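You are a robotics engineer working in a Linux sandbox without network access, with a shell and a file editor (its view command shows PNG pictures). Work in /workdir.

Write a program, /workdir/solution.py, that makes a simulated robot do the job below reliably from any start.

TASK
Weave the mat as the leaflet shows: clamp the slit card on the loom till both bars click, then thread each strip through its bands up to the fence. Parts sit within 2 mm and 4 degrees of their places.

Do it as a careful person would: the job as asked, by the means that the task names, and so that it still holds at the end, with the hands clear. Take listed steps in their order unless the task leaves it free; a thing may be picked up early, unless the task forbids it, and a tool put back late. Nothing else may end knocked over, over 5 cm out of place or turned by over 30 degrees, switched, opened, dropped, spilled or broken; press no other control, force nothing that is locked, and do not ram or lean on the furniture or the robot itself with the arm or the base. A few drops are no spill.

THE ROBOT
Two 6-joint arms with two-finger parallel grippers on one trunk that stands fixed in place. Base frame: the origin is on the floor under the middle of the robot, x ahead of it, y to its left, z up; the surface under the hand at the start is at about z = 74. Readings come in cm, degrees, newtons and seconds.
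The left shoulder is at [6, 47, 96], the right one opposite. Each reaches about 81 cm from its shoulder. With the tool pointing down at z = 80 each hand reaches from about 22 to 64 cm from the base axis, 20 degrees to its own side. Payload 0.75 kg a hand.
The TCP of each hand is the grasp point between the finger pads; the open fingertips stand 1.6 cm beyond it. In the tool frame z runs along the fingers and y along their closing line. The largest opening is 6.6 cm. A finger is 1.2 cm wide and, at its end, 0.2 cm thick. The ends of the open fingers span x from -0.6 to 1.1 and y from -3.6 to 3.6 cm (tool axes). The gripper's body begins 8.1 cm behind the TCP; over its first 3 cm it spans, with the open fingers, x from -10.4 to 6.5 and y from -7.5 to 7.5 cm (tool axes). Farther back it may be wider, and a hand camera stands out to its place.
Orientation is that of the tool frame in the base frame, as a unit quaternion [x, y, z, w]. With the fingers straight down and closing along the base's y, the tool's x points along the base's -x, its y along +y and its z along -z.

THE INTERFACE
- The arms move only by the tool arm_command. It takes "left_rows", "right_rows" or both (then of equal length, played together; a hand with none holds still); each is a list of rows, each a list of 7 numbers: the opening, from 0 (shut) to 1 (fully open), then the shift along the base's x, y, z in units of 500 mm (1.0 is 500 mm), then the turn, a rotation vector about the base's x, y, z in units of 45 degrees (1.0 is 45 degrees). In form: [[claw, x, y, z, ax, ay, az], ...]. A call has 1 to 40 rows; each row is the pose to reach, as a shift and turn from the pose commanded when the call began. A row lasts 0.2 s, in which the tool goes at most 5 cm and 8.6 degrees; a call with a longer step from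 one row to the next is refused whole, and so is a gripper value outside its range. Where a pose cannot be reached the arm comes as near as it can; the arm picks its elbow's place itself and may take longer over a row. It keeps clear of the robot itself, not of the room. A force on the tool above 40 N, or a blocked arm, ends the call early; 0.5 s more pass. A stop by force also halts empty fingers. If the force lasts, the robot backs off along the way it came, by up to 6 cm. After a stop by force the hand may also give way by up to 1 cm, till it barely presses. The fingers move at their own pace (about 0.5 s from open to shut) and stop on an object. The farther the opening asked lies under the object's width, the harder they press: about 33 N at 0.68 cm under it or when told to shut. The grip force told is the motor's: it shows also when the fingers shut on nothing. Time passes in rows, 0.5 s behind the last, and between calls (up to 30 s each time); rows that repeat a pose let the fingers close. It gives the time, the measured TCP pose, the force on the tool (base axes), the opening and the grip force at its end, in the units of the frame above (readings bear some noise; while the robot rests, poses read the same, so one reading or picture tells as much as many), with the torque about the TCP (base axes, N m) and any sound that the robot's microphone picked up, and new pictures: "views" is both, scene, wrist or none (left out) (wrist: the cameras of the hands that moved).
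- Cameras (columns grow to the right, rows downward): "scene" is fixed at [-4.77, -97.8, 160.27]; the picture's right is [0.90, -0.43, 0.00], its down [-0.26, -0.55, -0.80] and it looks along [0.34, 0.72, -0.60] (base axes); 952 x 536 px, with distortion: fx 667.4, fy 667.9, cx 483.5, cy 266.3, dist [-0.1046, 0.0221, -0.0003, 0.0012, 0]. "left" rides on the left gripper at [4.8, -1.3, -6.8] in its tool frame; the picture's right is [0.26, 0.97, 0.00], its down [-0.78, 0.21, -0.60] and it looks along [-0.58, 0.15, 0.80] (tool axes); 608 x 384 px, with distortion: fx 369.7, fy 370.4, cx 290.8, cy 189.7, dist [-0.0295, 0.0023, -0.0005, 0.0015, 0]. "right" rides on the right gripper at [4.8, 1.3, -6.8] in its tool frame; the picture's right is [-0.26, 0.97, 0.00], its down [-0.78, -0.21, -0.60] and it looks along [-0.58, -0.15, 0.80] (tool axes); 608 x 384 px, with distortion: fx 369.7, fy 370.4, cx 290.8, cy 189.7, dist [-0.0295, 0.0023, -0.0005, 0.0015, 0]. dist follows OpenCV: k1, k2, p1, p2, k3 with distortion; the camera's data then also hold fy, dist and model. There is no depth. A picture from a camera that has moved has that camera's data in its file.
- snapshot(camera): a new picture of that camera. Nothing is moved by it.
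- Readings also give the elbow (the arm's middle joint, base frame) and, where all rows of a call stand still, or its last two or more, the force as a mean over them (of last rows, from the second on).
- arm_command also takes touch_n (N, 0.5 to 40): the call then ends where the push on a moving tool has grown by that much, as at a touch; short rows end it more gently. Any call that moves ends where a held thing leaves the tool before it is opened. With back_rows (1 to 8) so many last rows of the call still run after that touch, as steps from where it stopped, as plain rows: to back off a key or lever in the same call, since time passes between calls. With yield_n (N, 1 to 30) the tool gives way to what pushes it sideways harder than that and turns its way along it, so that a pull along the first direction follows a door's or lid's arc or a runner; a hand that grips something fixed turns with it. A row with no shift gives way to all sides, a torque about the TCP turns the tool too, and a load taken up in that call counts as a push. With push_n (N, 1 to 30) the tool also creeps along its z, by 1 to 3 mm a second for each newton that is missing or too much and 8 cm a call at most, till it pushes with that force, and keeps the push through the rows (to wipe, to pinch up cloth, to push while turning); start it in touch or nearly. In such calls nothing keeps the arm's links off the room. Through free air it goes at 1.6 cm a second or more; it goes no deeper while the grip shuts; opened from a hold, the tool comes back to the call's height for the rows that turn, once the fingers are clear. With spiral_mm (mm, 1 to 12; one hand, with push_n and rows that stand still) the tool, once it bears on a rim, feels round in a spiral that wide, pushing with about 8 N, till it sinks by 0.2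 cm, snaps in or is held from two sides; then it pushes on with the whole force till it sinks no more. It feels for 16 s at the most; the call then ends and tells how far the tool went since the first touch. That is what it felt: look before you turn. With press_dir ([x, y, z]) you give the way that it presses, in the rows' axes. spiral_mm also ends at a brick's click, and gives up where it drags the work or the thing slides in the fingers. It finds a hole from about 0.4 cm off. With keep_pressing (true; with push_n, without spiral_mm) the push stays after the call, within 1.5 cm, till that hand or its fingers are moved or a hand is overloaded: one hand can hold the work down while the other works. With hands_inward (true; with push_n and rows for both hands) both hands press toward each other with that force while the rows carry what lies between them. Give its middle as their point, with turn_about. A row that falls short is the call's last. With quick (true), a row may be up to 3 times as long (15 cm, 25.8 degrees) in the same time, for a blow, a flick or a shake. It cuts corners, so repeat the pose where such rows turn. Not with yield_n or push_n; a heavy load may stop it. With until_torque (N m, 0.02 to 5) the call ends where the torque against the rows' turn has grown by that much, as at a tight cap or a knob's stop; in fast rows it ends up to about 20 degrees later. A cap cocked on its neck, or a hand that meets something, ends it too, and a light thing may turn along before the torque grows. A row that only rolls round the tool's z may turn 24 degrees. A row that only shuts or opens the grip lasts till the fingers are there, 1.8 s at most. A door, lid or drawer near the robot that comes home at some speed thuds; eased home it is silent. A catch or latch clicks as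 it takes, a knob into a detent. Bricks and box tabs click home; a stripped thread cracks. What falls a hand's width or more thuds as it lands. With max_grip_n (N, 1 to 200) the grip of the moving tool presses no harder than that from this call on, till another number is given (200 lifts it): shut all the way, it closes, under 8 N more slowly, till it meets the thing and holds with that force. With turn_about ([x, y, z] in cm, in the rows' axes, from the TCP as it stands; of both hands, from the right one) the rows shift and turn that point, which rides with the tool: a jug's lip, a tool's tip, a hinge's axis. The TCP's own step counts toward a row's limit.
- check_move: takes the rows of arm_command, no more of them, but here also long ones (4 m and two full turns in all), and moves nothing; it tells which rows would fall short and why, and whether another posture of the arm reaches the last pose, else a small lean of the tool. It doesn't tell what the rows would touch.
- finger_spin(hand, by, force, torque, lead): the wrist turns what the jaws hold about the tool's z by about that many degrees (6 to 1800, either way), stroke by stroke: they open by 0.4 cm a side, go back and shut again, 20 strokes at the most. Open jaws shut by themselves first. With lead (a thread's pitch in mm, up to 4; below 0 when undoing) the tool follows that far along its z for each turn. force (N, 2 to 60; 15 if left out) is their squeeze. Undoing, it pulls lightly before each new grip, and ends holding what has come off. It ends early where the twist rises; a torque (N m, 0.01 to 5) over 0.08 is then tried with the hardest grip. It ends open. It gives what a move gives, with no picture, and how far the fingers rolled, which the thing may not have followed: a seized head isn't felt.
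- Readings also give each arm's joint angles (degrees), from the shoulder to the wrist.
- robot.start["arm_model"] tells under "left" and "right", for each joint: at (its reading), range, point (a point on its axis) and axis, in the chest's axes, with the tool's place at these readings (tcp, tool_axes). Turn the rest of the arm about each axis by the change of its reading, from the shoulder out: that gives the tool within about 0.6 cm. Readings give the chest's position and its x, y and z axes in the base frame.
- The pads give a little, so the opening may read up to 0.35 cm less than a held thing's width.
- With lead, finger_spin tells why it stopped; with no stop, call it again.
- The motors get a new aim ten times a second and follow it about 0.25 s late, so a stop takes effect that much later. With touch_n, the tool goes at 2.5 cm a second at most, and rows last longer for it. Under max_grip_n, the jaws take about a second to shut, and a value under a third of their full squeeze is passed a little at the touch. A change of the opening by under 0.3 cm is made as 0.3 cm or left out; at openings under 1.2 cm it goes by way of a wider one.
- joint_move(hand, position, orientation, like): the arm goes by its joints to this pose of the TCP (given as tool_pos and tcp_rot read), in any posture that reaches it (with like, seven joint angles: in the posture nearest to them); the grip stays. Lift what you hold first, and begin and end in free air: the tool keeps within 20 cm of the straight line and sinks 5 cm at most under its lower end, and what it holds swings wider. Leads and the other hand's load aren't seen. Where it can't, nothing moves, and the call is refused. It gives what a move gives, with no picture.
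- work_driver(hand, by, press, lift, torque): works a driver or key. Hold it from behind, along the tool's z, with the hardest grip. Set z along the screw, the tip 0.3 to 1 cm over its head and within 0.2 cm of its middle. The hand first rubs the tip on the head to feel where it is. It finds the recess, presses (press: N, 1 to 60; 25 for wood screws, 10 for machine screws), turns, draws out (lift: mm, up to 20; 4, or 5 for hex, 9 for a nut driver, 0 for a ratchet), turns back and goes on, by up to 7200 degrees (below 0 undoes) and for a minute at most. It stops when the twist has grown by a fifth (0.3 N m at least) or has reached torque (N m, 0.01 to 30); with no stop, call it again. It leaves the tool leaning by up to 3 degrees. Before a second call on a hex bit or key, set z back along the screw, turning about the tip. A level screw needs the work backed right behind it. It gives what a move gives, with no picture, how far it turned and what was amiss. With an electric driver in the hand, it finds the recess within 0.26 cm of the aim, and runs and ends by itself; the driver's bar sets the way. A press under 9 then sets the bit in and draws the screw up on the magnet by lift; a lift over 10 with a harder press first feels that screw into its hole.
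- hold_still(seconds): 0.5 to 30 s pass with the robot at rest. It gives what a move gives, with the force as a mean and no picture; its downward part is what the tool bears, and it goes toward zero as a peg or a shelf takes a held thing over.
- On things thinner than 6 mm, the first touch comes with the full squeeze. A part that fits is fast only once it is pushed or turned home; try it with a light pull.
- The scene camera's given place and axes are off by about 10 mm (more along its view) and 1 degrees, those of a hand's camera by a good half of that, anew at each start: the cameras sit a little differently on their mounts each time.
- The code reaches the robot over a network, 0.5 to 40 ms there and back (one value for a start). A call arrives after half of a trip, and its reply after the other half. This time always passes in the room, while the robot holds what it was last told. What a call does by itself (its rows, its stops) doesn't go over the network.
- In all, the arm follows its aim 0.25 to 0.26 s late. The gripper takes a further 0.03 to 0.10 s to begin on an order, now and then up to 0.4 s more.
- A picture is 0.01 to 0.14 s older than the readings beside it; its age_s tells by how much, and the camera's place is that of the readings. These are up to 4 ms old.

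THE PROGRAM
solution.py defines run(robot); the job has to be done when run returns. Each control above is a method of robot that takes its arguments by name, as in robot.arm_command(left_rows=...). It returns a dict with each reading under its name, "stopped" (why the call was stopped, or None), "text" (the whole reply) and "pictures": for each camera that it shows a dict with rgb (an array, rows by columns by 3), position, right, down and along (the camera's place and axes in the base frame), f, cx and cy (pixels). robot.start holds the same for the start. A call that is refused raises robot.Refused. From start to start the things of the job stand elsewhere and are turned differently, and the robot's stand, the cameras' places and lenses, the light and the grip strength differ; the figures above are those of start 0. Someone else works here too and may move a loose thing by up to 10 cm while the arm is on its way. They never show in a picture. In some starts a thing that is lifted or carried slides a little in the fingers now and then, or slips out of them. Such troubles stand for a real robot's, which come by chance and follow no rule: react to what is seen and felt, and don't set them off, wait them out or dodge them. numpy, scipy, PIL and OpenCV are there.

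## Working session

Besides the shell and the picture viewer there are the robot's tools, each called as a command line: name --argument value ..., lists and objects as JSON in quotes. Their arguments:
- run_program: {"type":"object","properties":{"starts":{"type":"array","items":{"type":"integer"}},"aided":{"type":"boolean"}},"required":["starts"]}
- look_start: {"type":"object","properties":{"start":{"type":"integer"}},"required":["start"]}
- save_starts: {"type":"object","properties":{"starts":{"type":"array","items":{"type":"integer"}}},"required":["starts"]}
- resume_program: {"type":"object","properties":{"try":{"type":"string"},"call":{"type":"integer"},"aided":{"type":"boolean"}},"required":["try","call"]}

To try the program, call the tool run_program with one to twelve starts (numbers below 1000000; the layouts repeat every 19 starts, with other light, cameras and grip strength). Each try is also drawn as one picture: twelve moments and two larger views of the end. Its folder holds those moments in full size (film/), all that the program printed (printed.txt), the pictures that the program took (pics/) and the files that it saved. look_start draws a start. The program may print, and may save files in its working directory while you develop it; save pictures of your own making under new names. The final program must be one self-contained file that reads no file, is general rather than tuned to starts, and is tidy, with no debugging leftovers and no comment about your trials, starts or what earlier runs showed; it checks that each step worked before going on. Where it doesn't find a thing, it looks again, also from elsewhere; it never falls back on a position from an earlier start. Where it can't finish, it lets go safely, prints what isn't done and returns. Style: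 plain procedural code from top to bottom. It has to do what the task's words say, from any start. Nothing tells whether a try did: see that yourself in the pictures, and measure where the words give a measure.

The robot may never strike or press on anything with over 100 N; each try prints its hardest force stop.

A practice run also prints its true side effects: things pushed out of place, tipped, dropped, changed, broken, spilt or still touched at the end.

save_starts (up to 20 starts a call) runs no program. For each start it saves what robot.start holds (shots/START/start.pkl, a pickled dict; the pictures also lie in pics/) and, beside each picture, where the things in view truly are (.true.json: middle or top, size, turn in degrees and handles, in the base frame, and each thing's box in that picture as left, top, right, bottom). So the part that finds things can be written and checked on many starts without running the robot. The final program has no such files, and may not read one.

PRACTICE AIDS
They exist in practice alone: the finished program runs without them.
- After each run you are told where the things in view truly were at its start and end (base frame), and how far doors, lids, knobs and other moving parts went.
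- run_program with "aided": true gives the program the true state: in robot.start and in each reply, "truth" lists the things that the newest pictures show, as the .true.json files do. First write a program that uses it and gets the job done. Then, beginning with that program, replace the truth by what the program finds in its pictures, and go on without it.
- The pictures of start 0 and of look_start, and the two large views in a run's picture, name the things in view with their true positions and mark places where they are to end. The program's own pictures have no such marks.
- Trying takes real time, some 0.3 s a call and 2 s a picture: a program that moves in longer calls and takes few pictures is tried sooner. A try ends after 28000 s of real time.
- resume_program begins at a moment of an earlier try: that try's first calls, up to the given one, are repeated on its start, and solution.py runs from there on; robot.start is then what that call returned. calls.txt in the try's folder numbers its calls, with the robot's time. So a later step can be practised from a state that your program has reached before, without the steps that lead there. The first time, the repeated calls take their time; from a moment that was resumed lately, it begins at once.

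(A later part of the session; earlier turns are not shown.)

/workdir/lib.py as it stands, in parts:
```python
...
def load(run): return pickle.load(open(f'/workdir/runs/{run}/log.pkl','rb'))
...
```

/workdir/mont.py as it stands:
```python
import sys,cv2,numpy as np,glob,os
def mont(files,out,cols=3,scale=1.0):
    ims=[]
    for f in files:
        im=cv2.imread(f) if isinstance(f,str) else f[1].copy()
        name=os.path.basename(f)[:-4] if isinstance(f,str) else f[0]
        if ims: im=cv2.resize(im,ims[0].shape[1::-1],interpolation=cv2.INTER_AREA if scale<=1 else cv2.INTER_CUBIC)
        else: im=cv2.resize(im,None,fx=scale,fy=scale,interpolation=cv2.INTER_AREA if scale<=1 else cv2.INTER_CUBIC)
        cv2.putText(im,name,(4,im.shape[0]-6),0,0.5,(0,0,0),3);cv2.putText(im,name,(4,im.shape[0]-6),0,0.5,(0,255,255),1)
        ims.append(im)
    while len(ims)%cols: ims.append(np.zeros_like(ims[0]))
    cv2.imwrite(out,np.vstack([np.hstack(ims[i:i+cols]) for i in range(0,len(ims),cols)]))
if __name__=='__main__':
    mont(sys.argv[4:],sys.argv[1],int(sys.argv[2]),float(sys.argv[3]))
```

```bash
cd /workdir; export OPENBLAS_NUM_THREADS=1; python3 fits.py 011_start4 "[33,37,59,61,62,63]" 2 1.5 x; cat > tr.py <<'E'
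import sys
from lib import *
# tr.py RUN from to substring : truth of things
L=load(sys.argv[1]); a,b=int(sys.argv[2]),int(sys.argv[3]); last=None
for e in L:
    if 'r' in e and a<=e['n']<=b and e['r'].get('truth'):
        t=e['r']['truth']; t=t['things'] if isinstance(t,dict) else t
        s=' | '.join(str({k:v for k,v in x.items() if k not in('box','size','size_cm','boxes')}) for x in t if sys.argv[4] in x['name'])
        if s!=last: print(e['n'],s[:400])
        last=s
E
python3 tr.py 011_start4 100 230 bar | head -50
```

```text
100 {'name': 'clamp bar', 'centre': [66.0, 14.6, 75.6], 'yaw': -93.0, 'tilt': 0, 'foot_top_z': [74.9, 76.3]} | {'name': 'clamp bar', 'centre': [59.0, -5.9, 81.5], 'yaw': -90.0, 'tilt': 11, 'foot_top_z': [80.6, 82.3]}
101 {'name': 'clamp bar', 'centre': [66.0, 14.6, 75.6], 'yaw': -93.0, 'tilt': 0, 'foot_top_z': [74.9, 76.3]} | {'name': 'clamp bar', 'centre': [59.0, -5.9, 81.4], 'yaw': -90.0, 'tilt': 11, 'foot_top_z': [80.6, 82.3]}
103 {'name': 'clamp bar', 'centre': [66.0, 14.6, 75.6], 'yaw': -93.0, 'tilt': 0, 'foot_top_z': [74.9, 76.3]} | {'name': 'clamp bar', 'centre': [59.0, -5.8, 81.4], 'yaw': -90.0, 'tilt': 11, 'foot_top_z': [80.5, 82.3]}
104 {'name': 'clamp bar', 'centre': [66.0, 14.6, 75.6], 'yaw': -93.0, 'tilt': 0, 'foot_top_z': [74.9, 76.3]} | {'name': 'clamp bar', 'centre': [59.0, -5.8, 81.4], 'yaw': -90.0, 'tilt': 11, 'foot_top_z': [80.5, 82.2]}
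106 {'name': 'clamp bar', 'centre': [66.0, 14.6, 75.6], 'yaw': -93.0, 'tilt': 0, 'foot_top_z': [74.9, 76.3]} | {'name': 'clamp bar', 'centre': [59.1, -6.2, 80.2], 'yaw': -90.0, 'tilt': 11, 'foot_top_z': [79.2, 81.1]}
107 {'name': 'clamp bar', 'centre': [66.0, 14.6, 75.6], 'yaw': -93.0, 'tilt': 0, 'foot_top_z': [74.9, 76.3]} | {'name': 'clamp bar', 'centre': [59.0, -6.0, 80.2], 'yaw': -90.0, 'tilt': 12, 'foot_top_z': [79.3, 81.2]}
108 {'name': 'clamp bar', 'centre': [66.0, 14.6, 75.6], 'yaw': -93.0, 'tilt': 0, 'foot_top_z': [74.9, 76.3]} | {'name': 'clamp bar', 'centre': [58.9, -6.1, 80.0], 'yaw': -90.0, 'tilt': 11, 'foot_top_z': [79.1, 80.9]}
109 {'name': 'clamp bar', 'centre': [66.0, 14.6, 75.6], 'yaw': -93.0, 'tilt': 0, 'foot_top_z': [74.9, 76.3]} | {'name': 'clamp bar', 'centre': [58.9, -6.2, 80.2], 'yaw': -90.0, 'tilt': 11, 'foot_top_z': [79.3, 81.1]}
110 {'name': 'clamp bar', 'centre': [66.0, 14.6, 75.6], 'yaw': -93.0, 'tilt': 0, 'foot_top_z': [74.9, 76.3]} | {'name': 'clamp bar', 'centre': [59.0, -6.2, 80.2], 'yaw': -90.0, 'tilt': 11, 'foot_top_z': [79.3, 81.1]}
111 {'name': 'clamp bar', 'centre': [66.0, 14.6, 75.6], 'yaw': -93.0, 'tilt': 0, 'foot_top_z': [74.9, 76.3]} | {'name': 'clamp bar', 'centre': [59.0, -6.2, 80.2], 'yaw': -91.0, 'tilt': 11, 'foot_top_z': [79.3, 81.2]}
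113 {'name': 'clamp bar', 'centre': [66.0, 14.6, 75.6], 'yaw': -93.0, 'tilt': 0, 'foot_top_z': [74.9, 76.3]} | {'name': 'clamp bar', 'centre': [59.0, -6.2, 80.3], 'yaw': -91.0, 'tilt': 11, 'foot_top_z': [79.4, 81.2]}
114 {'name': 'clamp bar', 'centre': [66.0, 14.6, 75.6], 'yaw': -93.0, 'tilt': 0, 'foot_top_z': [74.9, 76.3]} | {'name': 'clamp bar', 'centre': [58.9, -6.0, 80.4], 'yaw': -90.0, 'tilt': 11, 'foot_top_z': [79.4, 81.3]}
115 {'name': 'clamp bar', 'centre': [66.0, 14.6, 75.6], 'yaw': -93.0, 'tilt': 0, 'foot_top_z': [74.9, 76.3]} | {'name': 'clamp bar', 'centre': [59.1, -6.2, 80.3], 'yaw': -91.0, 'tilt': 12, 'foot_top_z': [79.3, 81.2]}
116 {'name': 'clamp bar', 'centre': [66.0, 14.6, 75.6], 'yaw': -93.0, 'tilt': 0, 'foot_top_z': [74.9, 76.3]} | {'name': 'clamp bar', 'centre': [58.9, -6.1, 80.3], 'yaw': -90.0, 'tilt': 11, 'foot_top_z': [79.3, 81.2]}
117 {'name': 'clamp bar', 'centre': [66.0, 14.6, 75.6], 'yaw': -93.0, 'tilt': 0, 'foot_top_z': [74.9, 76.3]} | {'name': 'clamp bar', 'centre': [59.0, -6.1, 80.3], 'yaw': -90.0, 'tilt': 11, 'foot_top_z': [79.4, 81.3]}
119 {'name': 'clamp bar', 'centre': [66.0, 14.6, 75.6], 'yaw': -93.0, 'tilt': 0, 'foot_top_z': [74.9, 76.3]} | {'name': 'clamp bar', 'centre': [59.1, -6.1, 80.2], 'yaw': -90.0, 'tilt': 12, 'foot_top_z': [79.2, 81.1]}
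120 {'name': 'clamp bar', 'centre': [66.0, 14.6, 75.6], 'yaw': -93.0, 'tilt': 0, 'foot_top_z': [74.9, 76.3]} | {'name': 'clamp bar', 'centre': [59.1, -6.2, 79.9], 'yaw': -90.0, 'tilt': 12, 'foot_top_z': [79.0, 80.9]}
121 {'name': 'clamp bar', 'centre': [66.0, 14.6, 75.6], 'yaw': -93.0, 'tilt': 0, 'foot_top_z': [74.9, 76.3]} | {'name': 'clamp bar', 'centre': [59.2, -6.1, 79.8], 'yaw': -90.0, 'tilt': 12, 'foot_top_z': [78.9, 80.8]}
122 {'name': 'clamp bar', 'centre': [66.0, 14.6, 75.6], 'yaw': -93.0, 'tilt': 0, 'foot_top_z': [74.9, 76.3]} | {'name': 'clamp bar', 'centre': [59.2, -6.1, 79.8], 'yaw': -91.0, 'tilt': 12, 'foot_top_z': [78.9, 80.8]}
123 {'name': 'clamp bar', 'centre': [66.0, 14.6, 75.6], 'yaw': -93.0, 'tilt': 0, 'foot_top_z': [74.9, 76.3]} | {'name': 'clamp bar', 'centre': [59.2, -6.1, 79.8], 'yaw': -91.0, 'tilt': 12, 'foot_top_z': [78.9, 80.6]}
126 {'name': 'clamp bar', 'centre': [66.0, 14.6, 75.6], 'yaw': -93.0, 'tilt': 0, 'foot_top_z': [74.9, 76.3]} | {'name': 'clamp bar', 'centre': [59.2, -6.1, 81.9], 'yaw': -91.0, 'tilt': 12, 'foot_top_z': [81.0, 82.9]}
128 {'name': 'clamp bar', 'centre': [66.0, 14.6, 75.6], 'yaw': -93.0, 'tilt': 0, 'foot_top_z': [74.9, 76.3]} | {'name': 'clamp bar', 'centre': [59.2, -6.1, 82.1], 'yaw': -91.0, 'tilt': 12, 'foot_top_z': [81.1, 83.1]}
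130 {'name': 'clamp bar', 'centre': [66.0, 14.6, 75.6], 'yaw': -93.0, 'tilt': 0, 'foot_top_z': [74.9, 76.3]} | {'name': 'clamp bar', 'centre': [59.2, -6.1, 82.2], 'yaw': -91.0, 'tilt': 12, 'foot_top_z': [81.3, 83.2]}
132 {'name': 'clamp bar', 'centre': [66.0, 14.6, 75.6], 'yaw': -93.0, 'tilt': 0, 'foot_top_z': [74.9, 76.3]} | {'name': 'clamp bar', 'centre': [59.3, -6.4, 80.3], 'yaw': -90.0, 'tilt': 12, 'foot_top_z': [79.4, 81.2]}
133 {'name': 'clamp bar', 'centre': [66.0, 14.6, 75.6], 'yaw': -93.0, 'tilt': 0, 'foot_top_z': [74.9, 76.3]} | {'name': 'clamp bar', 'centre': [58.9, -6.5, 79.6], 'yaw': -90.0, 'tilt': 11, 'foot_top_z': [78.8, 80.5]}
134 {'name': 'clamp bar', 'centre': [66.0, 14.6, 75.6], 'yaw': -93.0, 'tilt': 0, 'foot_top_z': [74.9, 76.3]} | {'name': 'clamp bar', 'centre': [58.9, -6.5, 79.6], 'yaw': -90.0, 'tilt': 11, 'foot_top_z': [78.7, 80.4]}
135 {'name': 'clamp bar', 'centre': [66.0, 14.6, 75.6], 'yaw': -93.0, 'tilt': 0, 'foot_top_z': [74.9, 76.3]} | {'name': 'clamp bar', 'centre': [59.2, -6.3, 80.2], 'yaw': -90.0, 'tilt': 12, 'foot_top_z': [79.3, 81.0]}
136 {'name': 'clamp bar', 'centre': [66.0, 14.6, 75.6], 'yaw': -93.0, 'tilt': 0, 'foot_top_z': [74.9, 76.3]} | {'name': 'clamp bar', 'centre': [59.1, -6.3, 80.1], 'yaw': -90.0, 'tilt': 11, 'foot_top_z': [79.2, 81.0]}
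137 {'name': 'clamp bar', 'centre': [66.0, 14.6, 75.6], 'yaw': -93.0, 'tilt': 0, 'foot_top_z': [74.9, 76.3]} | {'name': 'clamp bar', 'centre': [59.1, -6.4, 80.0], 'yaw': -90.0, 'tilt': 12, 'foot_top_z': [79.1, 80.9]}
139 {'name': 'clamp bar', 'centre': [66.0, 14.6, 75.6], 'yaw': -93.0, 'tilt': 0, 'foot_top_z': [74.9, 76.3]} | {'name': 'clamp bar', 'centre': [59.1, -6.4, 80.1], 'yaw': -90.0, 'tilt': 11, 'foot_top_z': [79.2, 80.9]}
141 {'name': 'clamp bar', 'centre': [66.0, 14.6, 75.6], 'yaw': -93.0, 'tilt': 0, 'foot_top_z': [74.9, 76.3]} | {'name': 'clamp bar', 'centre': [59.1, -6.3, 79.9], 'yaw': -90.0, 'tilt': 12, 'foot_top_z': [79.0, 80.8]}
142 {'name': 'clamp bar', 'centre': [66.0, 14.6, 75.6], 'yaw': -93.0, 'tilt': 0, 'foot_top_z': [74.9, 76.3]} | {'name': 'clamp bar', 'centre': [59.2, -6.3, 79.9], 'yaw': -90.0, 'tilt': 12, 'foot_top_z': [79.0, 80.7]}
143 {'name': 'clamp bar', 'centre': [66.0, 14.6, 75.6], 'yaw': -93.0, 'tilt': 0, 'foot_top_z': [74.9, 76.3]} | {'name': 'clamp bar', 'centre': [59.1, -6.3, 79.7], 'yaw': -91.0, 'tilt': 12, 'foot_top_z': [78.8, 80.6]}
144 {'name': 'clamp bar', 'centre': [66.0, 14.6, 75.6], 'yaw': -93.0, 'tilt': 0, 'foot_top_z': [74.9, 76.3]} | {'name': 'clamp bar', 'centre': [59.0, -6.4, 79.5], 'yaw': -90.0, 'tilt': 11, 'foot_top_z': [78.7, 80.4]}
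145 {'name': 'clamp bar', 'centre': [66.0, 14.6, 75.6], 'yaw': -93.0, 'tilt': 0, 'foot_top_z': [74.9, 76.3]} | {'name': 'clamp bar', 'centre': [59.1, -6.3, 79.6], 'yaw': -90.0, 'tilt': 11, 'foot_top_z': [78.7, 80.5]}
146 {'name': 'clamp bar', 'centre': [66.0, 14.6, 75.6], 'yaw': -93.0, 'tilt': 0, 'foot_top_z': [74.9, 76.3]} | {'name': 'clamp bar', 'centre': [59.1, -6.3, 79.6], 'yaw': -90.0, 'tilt': 12, 'foot_top_z': [78.7, 80.5]}
148 {'name': 'clamp bar', 'centre': [66.0, 14.6, 75.6], 'yaw': -93.0, 'tilt': 0, 'foot_top_z': [74.9, 76.3]} | {'name': 'clamp bar', 'centre': [58.9, -6.3, 81.4], 'yaw': -90.0, 'tilt': 11, 'foot_top_z': [80.6, 82.3]}
150 {'name': 'clamp bar', 'centre': [66.0, 14.6, 75.6], 'yaw': -93.0, 'tilt': 0, 'foot_top_z': [74.9, 76.3]} | {'name': 'clamp bar', 'centre': [59.1, -6.3, 81.9], 'yaw': -90.0, 'tilt': 12, 'foot_top_z': [81.0, 82.7]}
151 {'name': 'clamp bar', 'centre': [66.0, 14.6, 75.6], 'yaw': -93.0, 'tilt': 0, 'foot_top_z': [74.9, 76.3]} | {'name': 'clamp bar', 'centre': [59.1, -6.3, 81.9], 'yaw': -90.0, 'tilt': 12, 'foot_top_z': [81.0, 82.8]}
153 {'name': 'clamp bar', 'centre': [66.0, 14.6, 75.6], 'yaw': -93.0, 'tilt': 0, 'foot_top_z': [74.9, 76.3]} | {'name': 'clamp bar', 'centre': [59.2, -6.3, 82.1], 'yaw': -90.0, 'tilt': 12, 'foot_top_z': [81.2, 83.0]}
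155 {'name': 'clamp bar', 'centre': [66.0, 14.6, 75.6], 'yaw': -93.0, 'tilt': 0, 'foot_top_z': [74.9, 76.3]} | {'name': 'clamp bar', 'centre': [59.3, -6.3, 82.3], 'yaw': -90.0, 'tilt': 12, 'foot_top_z': [81.4, 83.2]}
157 {'name': 'clamp bar', 'centre': [66.0, 14.6, 75.6], 'yaw': -93.0, 'tilt': 0, 'foot_top_z': [74.9, 76.3]} | {'name': 'clamp bar', 'centre': [59.3, -6.3, 82.4], 'yaw': -90.0, 'tilt': 12, 'foot_top_z': [81.5, 83.3]}
159 {'name': 'clamp bar', 'centre': [66.0, 14.6, 75.6], 'yaw': -93.0, 'tilt': 0, 'foot_top_z': [74.9, 76.3]} | {'name': 'clamp bar', 'centre': [59.1, -6.1, 80.4], 'yaw': -90.0, 'tilt': 12, 'foot_top_z': [79.4, 81.4]}
160 {'name': 'clamp bar', 'centre': [66.0, 14.6, 75.6], 'yaw': -93.0, 'tilt': 0, 'foot_top_z': [74.9, 76.3]} | {'name': 'clamp bar', 'centre': [59.0, -6.3, 79.8], 'yaw': -91.0, 'tilt': 12, 'foot_top_z': [78.8, 80.8]}
161 {'name': 'clamp bar', 'centre': [66.0, 14.6, 75.6], 'yaw': -93.0, 'tilt': 0, 'foot_top_z': [74.9, 76.3]} | {'name': 'clamp bar', 'centre': [59.0, -6.3, 80.0], 'yaw': -90.0, 'tilt': 12, 'foot_top_z': [79.0, 81.0]}
162 {'name': 'clamp bar', 'centre': [66.0, 14.6, 75.6], 'yaw': -93.0, 'tilt': 0, 'foot_top_z': [74.9, 76.3]} | {'name': 'clamp bar', 'centre': [59.2, -6.4, 80.0], 'yaw': -90.0, 'tilt': 12, 'foot_top_z': [79.0, 81.0]}
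163 {'name': 'clamp bar', 'centre': [66.0, 14.6, 75.6], 'yaw': -93.0, 'tilt': 0, 'foot_top_z': [74.9, 76.3]} | {'name': 'clamp bar', 'centre': [59.1, -6.3, 80.2], 'yaw': -90.0, 'tilt': 12, 'foot_top_z': [79.2, 81.2]}
164 {'name': 'clamp bar', 'centre': [66.0, 14.6, 75.6], 'yaw': -93.0, 'tilt': 0, 'foot_top_z': [74.9, 76.3]} | {'name': 'clamp bar', 'centre': [59.2, -6.3, 80.2], 'yaw': -91.0, 'tilt': 12, 'foot_top_z': [79.2, 81.2]}
166 {'name': 'clamp bar', 'centre': [66.0, 14.6, 75.6], 'yaw': -93.0, 'tilt': 0, 'foot_top_z': [74.9, 76.3]} | {'name': 'clamp bar', 'centre': [59.1, -6.2, 80.2], 'yaw': -91.0, 'tilt': 12, 'foot_top_z': [79.2, 81.2]}
167 {'name': 'clamp bar', 'centre': [66.0, 14.6, 75.6], 'yaw': -93.0, 'tilt': 0, 'foot_top_z': [74.9, 76.3]} | {'name': 'clamp bar', 'centre': [59.1, -6.3, 80.1], 'yaw': -90.0, 'tilt': 12, 'foot_top_z': [79.2, 81.1]}
```

View /workdir/my/a.png

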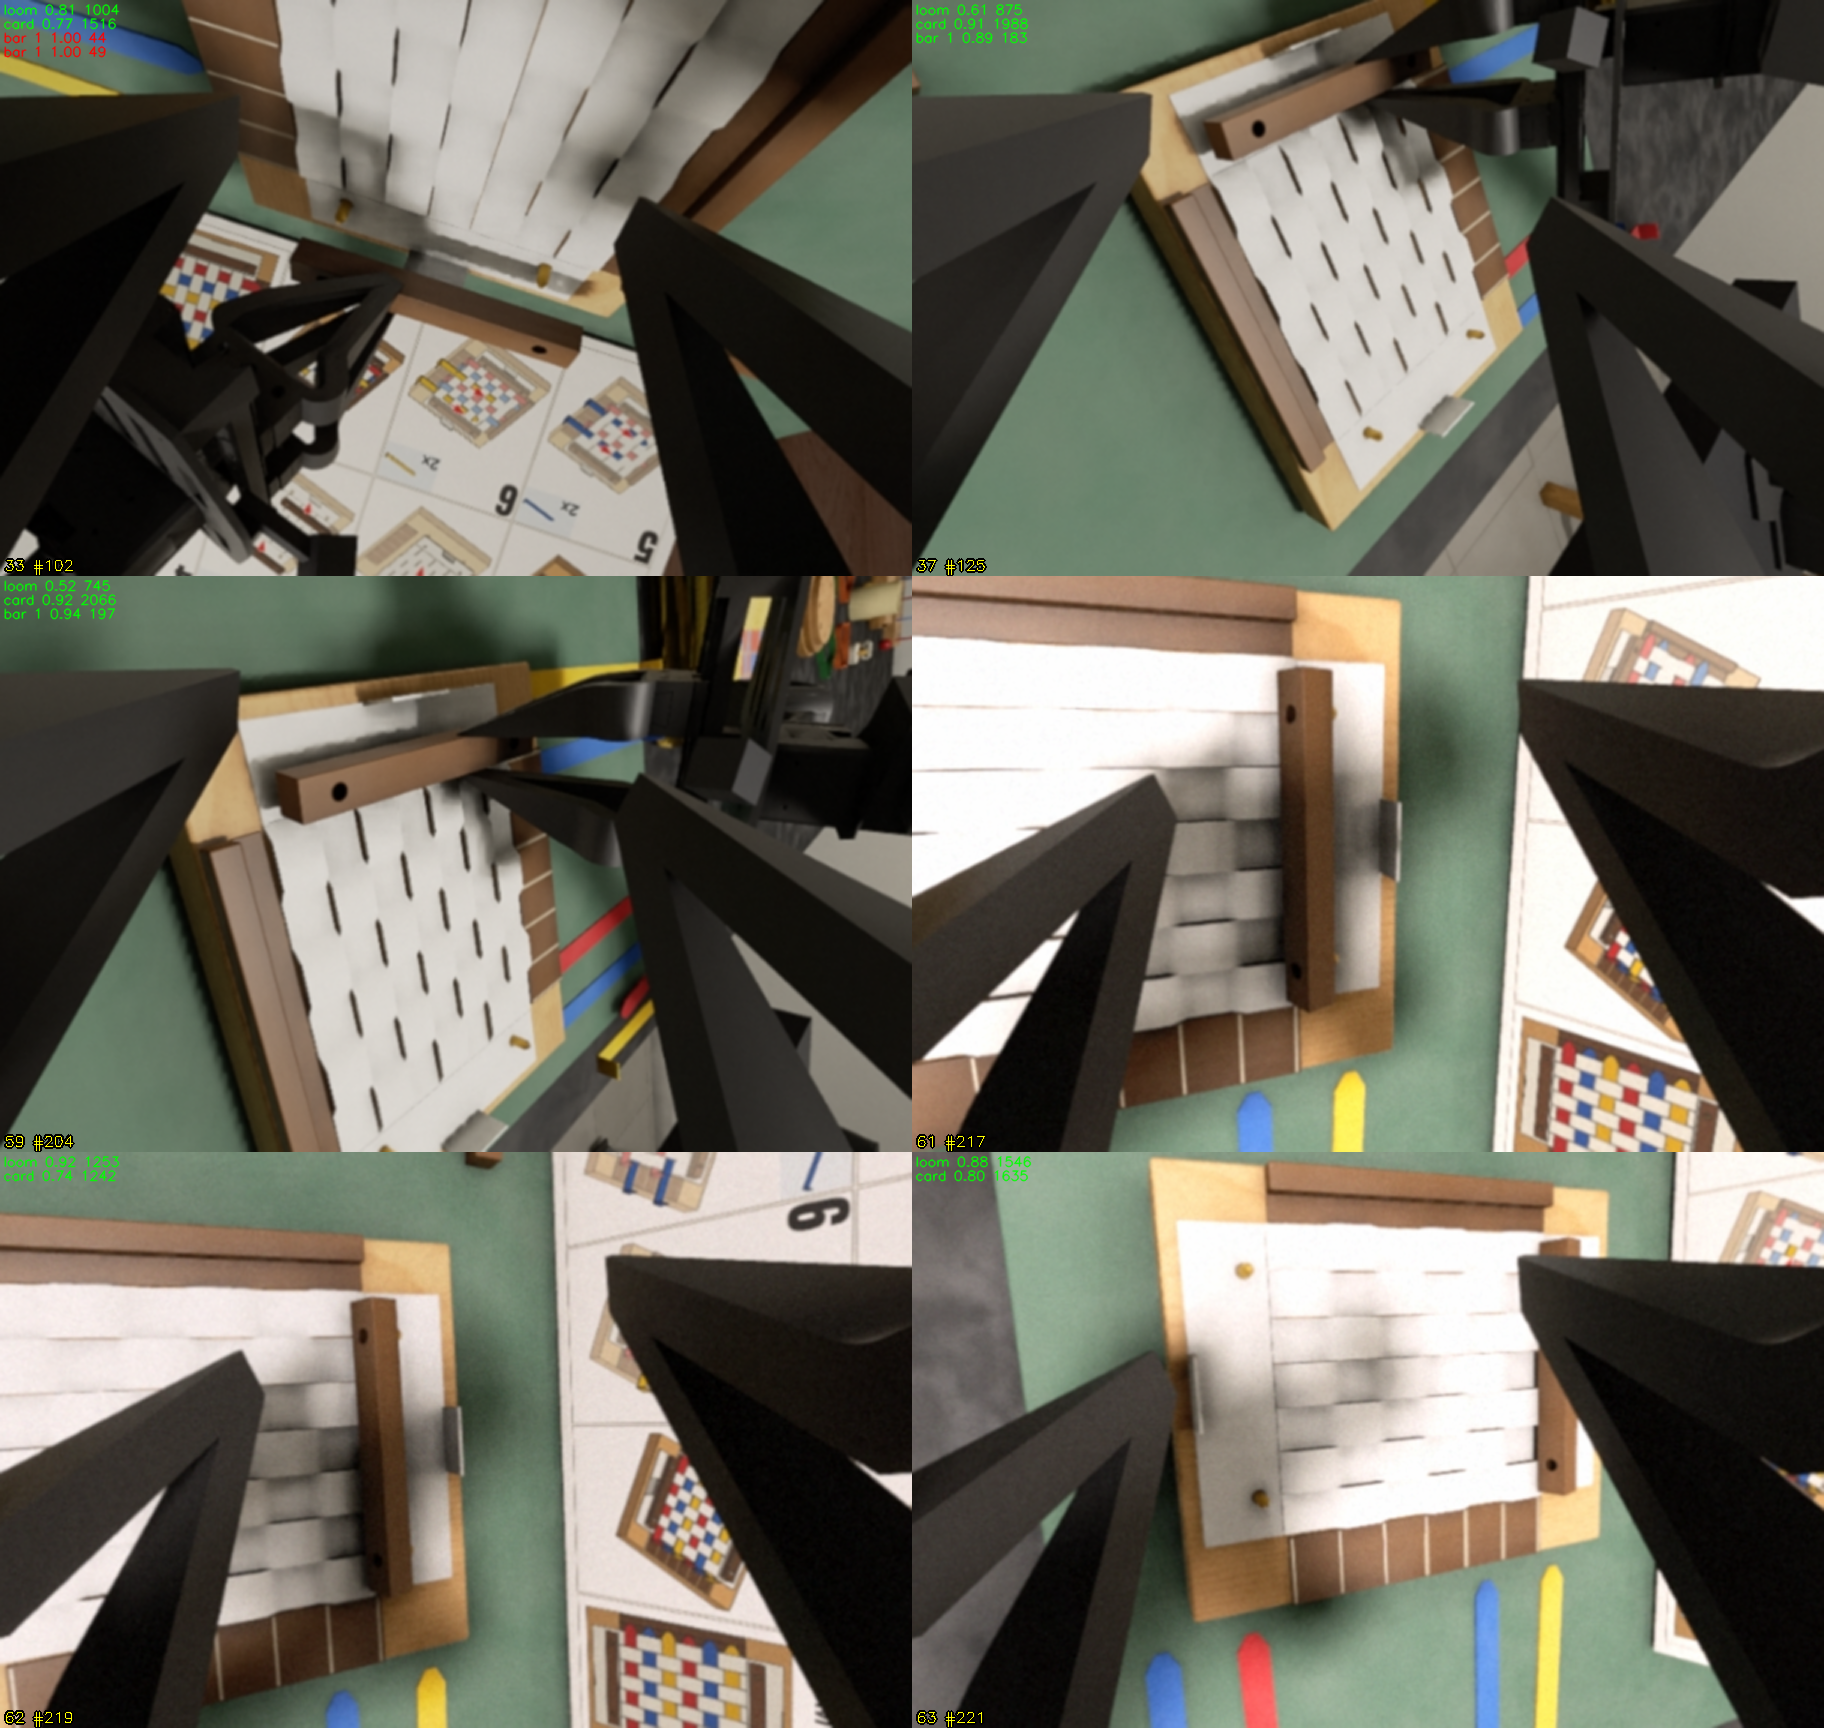

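```bash
cd /workdir; for s in 7 8 17; do echo == $s; grep -v "look\|make way\|found\|press" runs/011_start$s/said.txt | awk '/JOB bar/{p=1} /JOB red/{p=0} p' | cut -c8-130; done; cat t8.py
```

```text
== 7
#85 JOB bar 2 on the far pegs
#87 on pegs? bar 2 [6.86, 20.96, -2.92, 0.12, 0.12, -3.07]
#87 pick bar 2 left 0.6 [0.0, 2.88, 1.9, 116.4, -116.4, 20.53] 0.0
#92 settle left 1 [-0.04, -0.07, 0.09]
#93 settle left 1 [0.01, 0.02, 0.02]
#96 in hand [0.0, 0.02, -0.01, 0.84, 0.04, -0.01] 1.48
#96 low [8.6, 0.0, 0.35, 0.0, 0.0, 0.0]
#102 surprise card 43.93 [-0.14, 0.24, 0.07] [-0.21, 0.06, 0.1] 0.72
#113 settle left 5 [-0.07, 0.02, 0.05, -0.04, 0.02, 0.07]
#120 settle left 6 [0.1, -0.14, 0.35, 0.05, -0.14, 0.26]
#122 [-0.08, 0.14, 1.01] [-11.4, 7.6, 0.6]
#123 [0.08, 0.03, 0.93] [0.2, -0.6, 1.6]
#124 [0.01, 0.06, 0.85] [1.3, 0.3, 2.8]
#125 [0.03, 0.06, 0.8] [-1.9, 1.9, 8.4]
#126 [0.03, 0.07, 0.8] [3.0, 0.1, 9.6]
#127 [0.03, 0.07, 0.8] [1.7, 1.0, 11.8]
#128 on pegs? bar 2 [0.02, 0.07, 0.82, 0.19, -0.1, -0.05]
#134 on pegs? bar 2 [0.07, 0.03, 0.15, -0.47, -0.11, -0.57]
#142 settle left 4 [0.08, -0.0, 0.06]
#145 TEXT heard: snap
#150 JOB bar 1 on the near pegs
#152 on pegs? bar 1 [24.02, -21.03, -2.93, -0.09, -0.05, 3.02]
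#152 pick bar 1 right 0.15 [-0.0, -0.62, 1.95, -122.05, -122.05, -10.68] -4.0
#156 settle right 1 [-0.05, 0.12, 0.02]
#157 settle right 1 [0.01, 0.07, -0.03]
#160 in hand [-0.02, -0.13, 0.06, 0.07, 0.01, 0.06] 1.48
#160 low [-8.6, -0.0, 0.35, 0.0, 0.0, 0.0]
#171 settle right 4 [0.07, 0.0, -0.03, 0.08, -0.0, -0.01]
#173 settle right 1 [0.05, -0.02, -0.03, 0.05, -0.02, -0.02]
#175 [-0.15, -0.11, 1.15] [-4.3, -5.2, 1.5]
#176 [0.01, -0.01, 1.08] [-2.2, -4.1, -0.3]
#177 [0.06, 0.05, 1.1] [-4.1, -5.3, 2.5]
#178 [0.07, 0.06, 1.09] [-1.4, -3.1, 3.9]
#179 [0.08, 0.06, 1.08] [-2.5, -3.2, 7.2]
#180 [0.07, 0.08, 1.06] [-0.8, -1.0, 12.1]
#181 on pegs? bar 1 [0.07, 0.07, 1.07, -0.06, -0.15, -0.09]
#189 settle right 2 [-0.03, -0.03, 0.02, 0.0, -0.03, 0.01]
#194 settle right 4 [0.04, -0.06, 0.03, 0.03, -0.06, -0.0]
#196 [-0.06, -0.0, 0.99] [-2.4, -2.6, 1.3]
#197 [-0.03, 0.03, 1.01] [5.5, 9.3, -2.0]
#198 [-0.0, -0.03, 0.73] [0.8, -0.3, 1.5]
#199 [-0.03, 0.01, 0.58] [-2.4, -4.8, 2.1]
#200 [0.03, 0.03, 0.44] [-2.3, -2.2, 3.2]
#201 [0.01, 0.04, 0.41] [-0.6, -2.1, 5.5]
#202 on pegs? bar 1 [0.01, 0.04, 0.42, 0.02, 0.07, -0.22]
#208 on pegs? bar 1 [0.03, -0.05, 0.21, 0.18, -1.5, 0.07]
#213 settle left 1 [-0.01, -0.04, 0.05]
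#220 TEXT heard: snap
== 8
#149 JOB bar 2 on the far pegs
#151 on pegs? bar 2 [6.96, 21.1, -2.85, -0.26, 0.01, 177.04]
#151 pick bar 2 left 1.9 [-0.0, -4.6, 1.81, -110.4, -110.4, -29.58] 8.0
#156 settle left 2 [0.03, -0.03, -0.12]
#160 settle left 4 [-0.04, -0.04, -0.19]
#163 in hand [0.01, -0.03, 0.0, -0.14, 1.63, 0.26] 1.5
#163 low [8.65, 0.0, 0.51, -12.56, -0.0, 179.56]
#179 settle left 6 [0.04, 0.08, -0.07, 0.07, 0.08, -0.09]
#183 settle left 3 [0.03, 0.01, 0.06, 0.05, 0.02, 0.06]
#185 [0.02, -0.05, 1.29] [3.3, -0.3, 1.0]
#186 [0.19, -0.13, 1.37] [-2.2, 1.6, 1.6]
#187 [0.01, 0.02, 0.89] [-8.3, 3.2, 1.9]
#188 [0.05, -0.03, 0.8] [-10.5, 6.4, 1.6]
#189 [0.08, -0.08, 0.62] [12.8, -7.4, -3.2]
#190 [0.03, -0.08, 0.69] [-11.9, 6.4, 2.5]
#191 on pegs? bar 2 [0.04, -0.1, 0.73, -12.38, 0.55, 179.19]
#199 on pegs? bar 2 [0.03, -0.03, 0.23, 0.02, -0.44, -0.32]
#204 settle left 1 [-0.07, 0.06, -0.04]
#208 TEXT heard: snap
#213 JOB bar 1 on the near pegs
#215 on pegs? bar 1 [24.25, -21.02, -2.82, 0.46, 0.15, -176.93]
#215 pick bar 1 right 1.52 [0.0, 3.99, 1.96, 124.72, -124.72, 5.45] 20.0
#220 settle right 2 [0.01, -0.07, -0.03]
#223 settle right 3 [0.01, -0.01, -0.0]
#226 in hand [0.03, 0.04, -0.52, 0.28, -0.22, 0.51] 1.5
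#226 low [-8.6, -0.0, 0.35, 0.0, -0.0, 180.0]
#241 settle right 6 [0.23, 0.19, 0.32, 0.2, 0.19, 0.21]
#244 settle right 2 [-0.05, 0.02, -0.05, -0.02, 0.02, -0.04]
#246 [0.04, 0.0, 1.27] [0.1, -0.2, 1.6]
#247 [-0.02, -0.04, 1.03] [-7.3, -9.9, 2.1]
#248 [-0.03, -0.04, 1.02] [-0.3, -0.5, 0.7]
#249 [-0.02, -0.01, 0.61] [1.3, 1.9, 2.5]
#250 [0.01, -0.03, 0.36] [-7.5, -9.7, 1.0]
#251 [0.03, 0.04, 0.28] [5.3, 7.0, 0.7]
#252 on pegs? bar 1 [0.03, 0.06, 0.29, -0.09, 0.82, -179.84]
#259 on pegs? bar 1 [0.03, 0.01, 0.19, -0.11, -2.0, 0.23]
#263 settle left 1 [0.06, 0.06, 0.07]
#268 TEXT heard: snap
== 17
#93 JOB bar 1 on the far pegs
#95 on pegs? bar 1 [6.82, -21.0, -3.17, 0.36, 0.24, 3.03]
#95 pick bar 1 right 0.36 [0.0, 0.62, 1.95, 122.05, -122.05, 10.68] 0.0
#98 TROUBLE the bar 1 has been moved
#108 on pegs? bar 1 [7.62, -11.46, -3.08, 0.33, 0.17, 3.31]
#108 pick bar 1 right 0.36 [0.0, 0.07, 2.07, -122.05, 122.05, 10.68] 0.0
#115 settle right 3 [-0.06, -0.11, -0.0]
#118 settle right 3 [0.01, -0.03, 0.01]
#121 in hand [0.02, -0.02, 0.11, -0.34, -1.4, -0.16] 1.48
#121 low [8.6, -0.0, 0.35, 0.0, 0.0, 0.0]
#133 TROUBLE the bar 1 is not to be seen at the loom
#146 on pegs? bar 1 [7.67, -11.42, -3.02, -0.15, 0.21, -176.87]
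#146 pick bar 1 right 0.36 [0.0, 0.62, 1.95, 122.05, -122.05, 10.68] 0.0
#150 settle right 1 [0.08, 0.01, 0.08]
#154 settle right 4 [-0.01, -0.08, 0.02]
#157 in hand [-0.02, 0.01, -0.03, -0.27, 0.17, -0.32] 1.48
#157 low [8.6, -0.0, 0.35, 0.0, 0.0, 180.0]
#176 settle right 6 [0.04, -0.05, -0.08, 0.03, -0.05, -0.08]
#178 settle right 1 [-0.01, -0.03, -0.08, -0.01, -0.03, -0.06]
#180 [-0.12, 0.09, 1.33] [-9.1, -6.4, 0.3]
#181 [-0.01, -0.02, 1.1] [3.8, 2.9, 3.9]
#182 [-0.0, 0.0, 1.1] [-8.5, -7.2, 1.8]
#183 [0.02, -0.01, 1.04] [-3.0, -2.8, 5.9]
#184 [0.04, -0.0, 1.02] [-5.1, -5.3, 8.0]
#185 [0.04, -0.0, 1.02] [-7.8, -6.4, 9.3]
#186 on pegs? bar 1 [0.02, -0.02, 1.01, -0.08, 1.14, 179.88]
#200 TROUBLE the bar 1 is not to be seen at the loom
#213 on pegs? bar 1 [7.78, -11.4, -2.99, -0.15, 0.17, -176.8]
#213 pick bar 1 right 0.03 [0.0, 0.49, 1.96, 124.72, -124.72, 5.45] 0.0
#219 settle right 3 [-0.05, 0.08, -0.08]
#223 settle right 4 [-0.06, 0.02, 0.03]
#226 in hand [0.01, 0.06, -0.11, 0.08, 0.08, -0.11] 1.48
#226 low [8.6, -0.0, 0.35, 0.0, 0.0, 180.0]
#240 settle right 2 [0.07, 0.03, 0.07, 0.01, 0.03, 0.03]
#243 settle right 2 [0.05, -0.01, 0.02, 0.05, -0.01, 0.01]
#245 [-0.04, 0.14, 1.36] [-6.6, -5.0, 1.4]
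#246 [-0.07, 0.06, 1.02] [-7.8, -5.7, 3.1]
#247 [-0.08, 0.03, 1.01] [-9.4, -7.9, 1.9]
#248 [0.03, 0.08, 0.95] [1.5, 1.7, 8.5]
#249 [0.03, 0.08, 0.95] [-3.7, -2.6, 9.9]
#250 [0.06, 0.1, 0.95] [-3.9, -3.4, 11.2]
#251 on pegs? bar 1 [0.05, 0.06, 0.93, -0.31, 1.09, 179.99]
#268 settle right 6 [0.06, -0.05, 0.06, 0.05, -0.05, 0.08]
#270 settle right 1 [0.07, -0.06, -0.06, 0.05, -0.06, -0.06]
#272 [-0.18, -0.2, 0.99] [-7.4, -7.2, 2.2]
#273 [0.05, -0.03, 0.97] [-8.1, -7.7, -0.3]
#274 [0.09, -0.02, 0.95] [1.4, 0.4, 1.8]
#275 [-0.05, -0.16, 0.5] [-4.3, -4.6, 0.5]
#276 [-0.01, -0.1, 0.42] [-3.9, -4.2, -0.1]
#277 [0.03, -0.1, 0.41] [-5.2, -5.4, 3.5]
#278 on pegs? bar 1 [0.03, -0.06, 0.46, 0.24, 0.32, 179.95]
#284 on pegs? bar 1 [0.03, -0.06, 0.13, 0.67, -0.03, 0.3]
#292 settle right 4 [0.06, -0.0, 0.04]
#295 TEXT heard: snap
#300 JOB bar 2 on the near pegs
#302 on pegs? bar 2 [24.07, 20.92, -2.95, 0.07, -0.15, 176.91]
#302 pick bar 2 left 0.03 [0.0, 0.21, 2.02, -124.72, 124.72, 5.45] 0.0
#307 settle left 1 [0.15, 0.01, 0.14]
#308 settle left 1 [0.07, 0.03, 0.07]
#311 in hand [-0.0, 0.04, -0.04, 0.5, -0.03, -0.18] 1.48
#311 low [-8.6, 0.0, 0.35, 0.0, -0.0, 180.0]
#323 settle left 5 [-0.05, -0.03, -0.08, -0.06, -0.03, -0.04]
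#330 settle left 6 [0.04, -0.07, 0.18, 0.04, -0.07, 0.21]
#332 [0.04, -0.02, 1.11] [1.6, -2.8, 2.0]
#333 [0.05, -0.02, 1.16] [7.1, -13.1, -2.5]
#334 [0.04, -0.01, 1.0] [0.8, -2.7, 2.4]
#335 [0.05, -0.08, 0.98] [-2.5, 2.9, 1.5]
#336 [0.0, -0.01, 0.53] [-6.2, 11.7, 0.0]
#337 [-0.02, -0.01, 0.23] [-4.5, 8.4, 3.4]
#338 on pegs? bar 2 [-0.02, 0.0, 0.24, 0.01, 0.15, 179.69]
#344 on pegs? bar 2 [0.02, -0.03, 0.21, -0.06, -1.3, 0.01]
#350 settle right 2 [0.03, 0.01, -0.04]
#353 TEXT heard: snap
# offline planning check on true layouts
import lib
from lib import *
lib.say=lambda *a:0
def true_state(n,dK=(0,0)):
    r=fresh(n); cnt={}
    for t in r.truth:
        m=t['name']
        if 'yaw' not in t: continue
        T=shift(*dK)@frame(t['centre'][:2]+[max(t['foot_top_z'][0],74.5)])@turn('z',(t['yaw']+90)*DEG)
        k={'slit card':'card','clamp bar':'bar','weaving loom':'loom'}.get(m,m.split()[0] if m.endswith('strip') else None)
        if not k: continue
        if k=='loom': T=T@shift(0,.5,2.8)
        cnt[k]=cnt.get(k,0)+1; name=k if k in('loom','card') else f'{k} {cnt[k]}'
        declare(name,T,np.zeros(6)); MODEL[name]=shape_of(name)
    attach('board',None)
if __name__=='__main__':
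  for n in eval(sys.argv[1]):
    true_state(n,eval(sys.argv[2]) if len(sys.argv)>2 else (0,0)); out=[]; t0=time.time()
    jobs=[('card',np.eye(4),ways_onto_pegs)]+[('bar',shift(x,0,STOCK),ways_onto_pegs) for x in(PEG_X,-PEG_X)]+[(c,shift(lane_x(l),.05,.21),ways_along_lane) for c in LANES for l in LANES[c]]
    for sort,goal,ways in jobs:
        name=easiest(sort,ways,goal)
        if name not in MODEL: out.append(name+' ?'); MODEL[name]=shape_of(name)
        else:
            W=ways(name,goal); p=plan_grip(name,W); s=''
            if p['cost']==np.inf:
                try: T=stopover(name,W); declare(name,T,np.zeros(6)); p=plan_grip(name,W); s='VIA '
                except Trouble: out.append('FAIL '+name)
            if p['cost']<np.inf:
                c,last=first_way(p['hand'],name,p['grip'],W,obstacles(name)); L=inv(where('loom')@goal)@last
                s+='%s%d'%(p['hand'][0].upper(),round(np.arccos(-p['grip'][2,2])/DEG))
                if sort=='bar': s+='/y%.0f/r%d/p%d'%(abs(apply(p['grip'],[.35,0,1.6])[1]),abs(round(show(p['roll'])[4])),round(np.arccos(min(1,L[2,2]))/DEG))
                elif sort!='card': s+='/%.1f'%-L[1,3]
                out.append(s)
        declare(name,goal,np.zeros(6),'loom'); PLACED[name]=goal
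    print(n,where('loom')[:2,3],' '.join(out),'%.0fs'%(time.time()-t0),flush=True)
```

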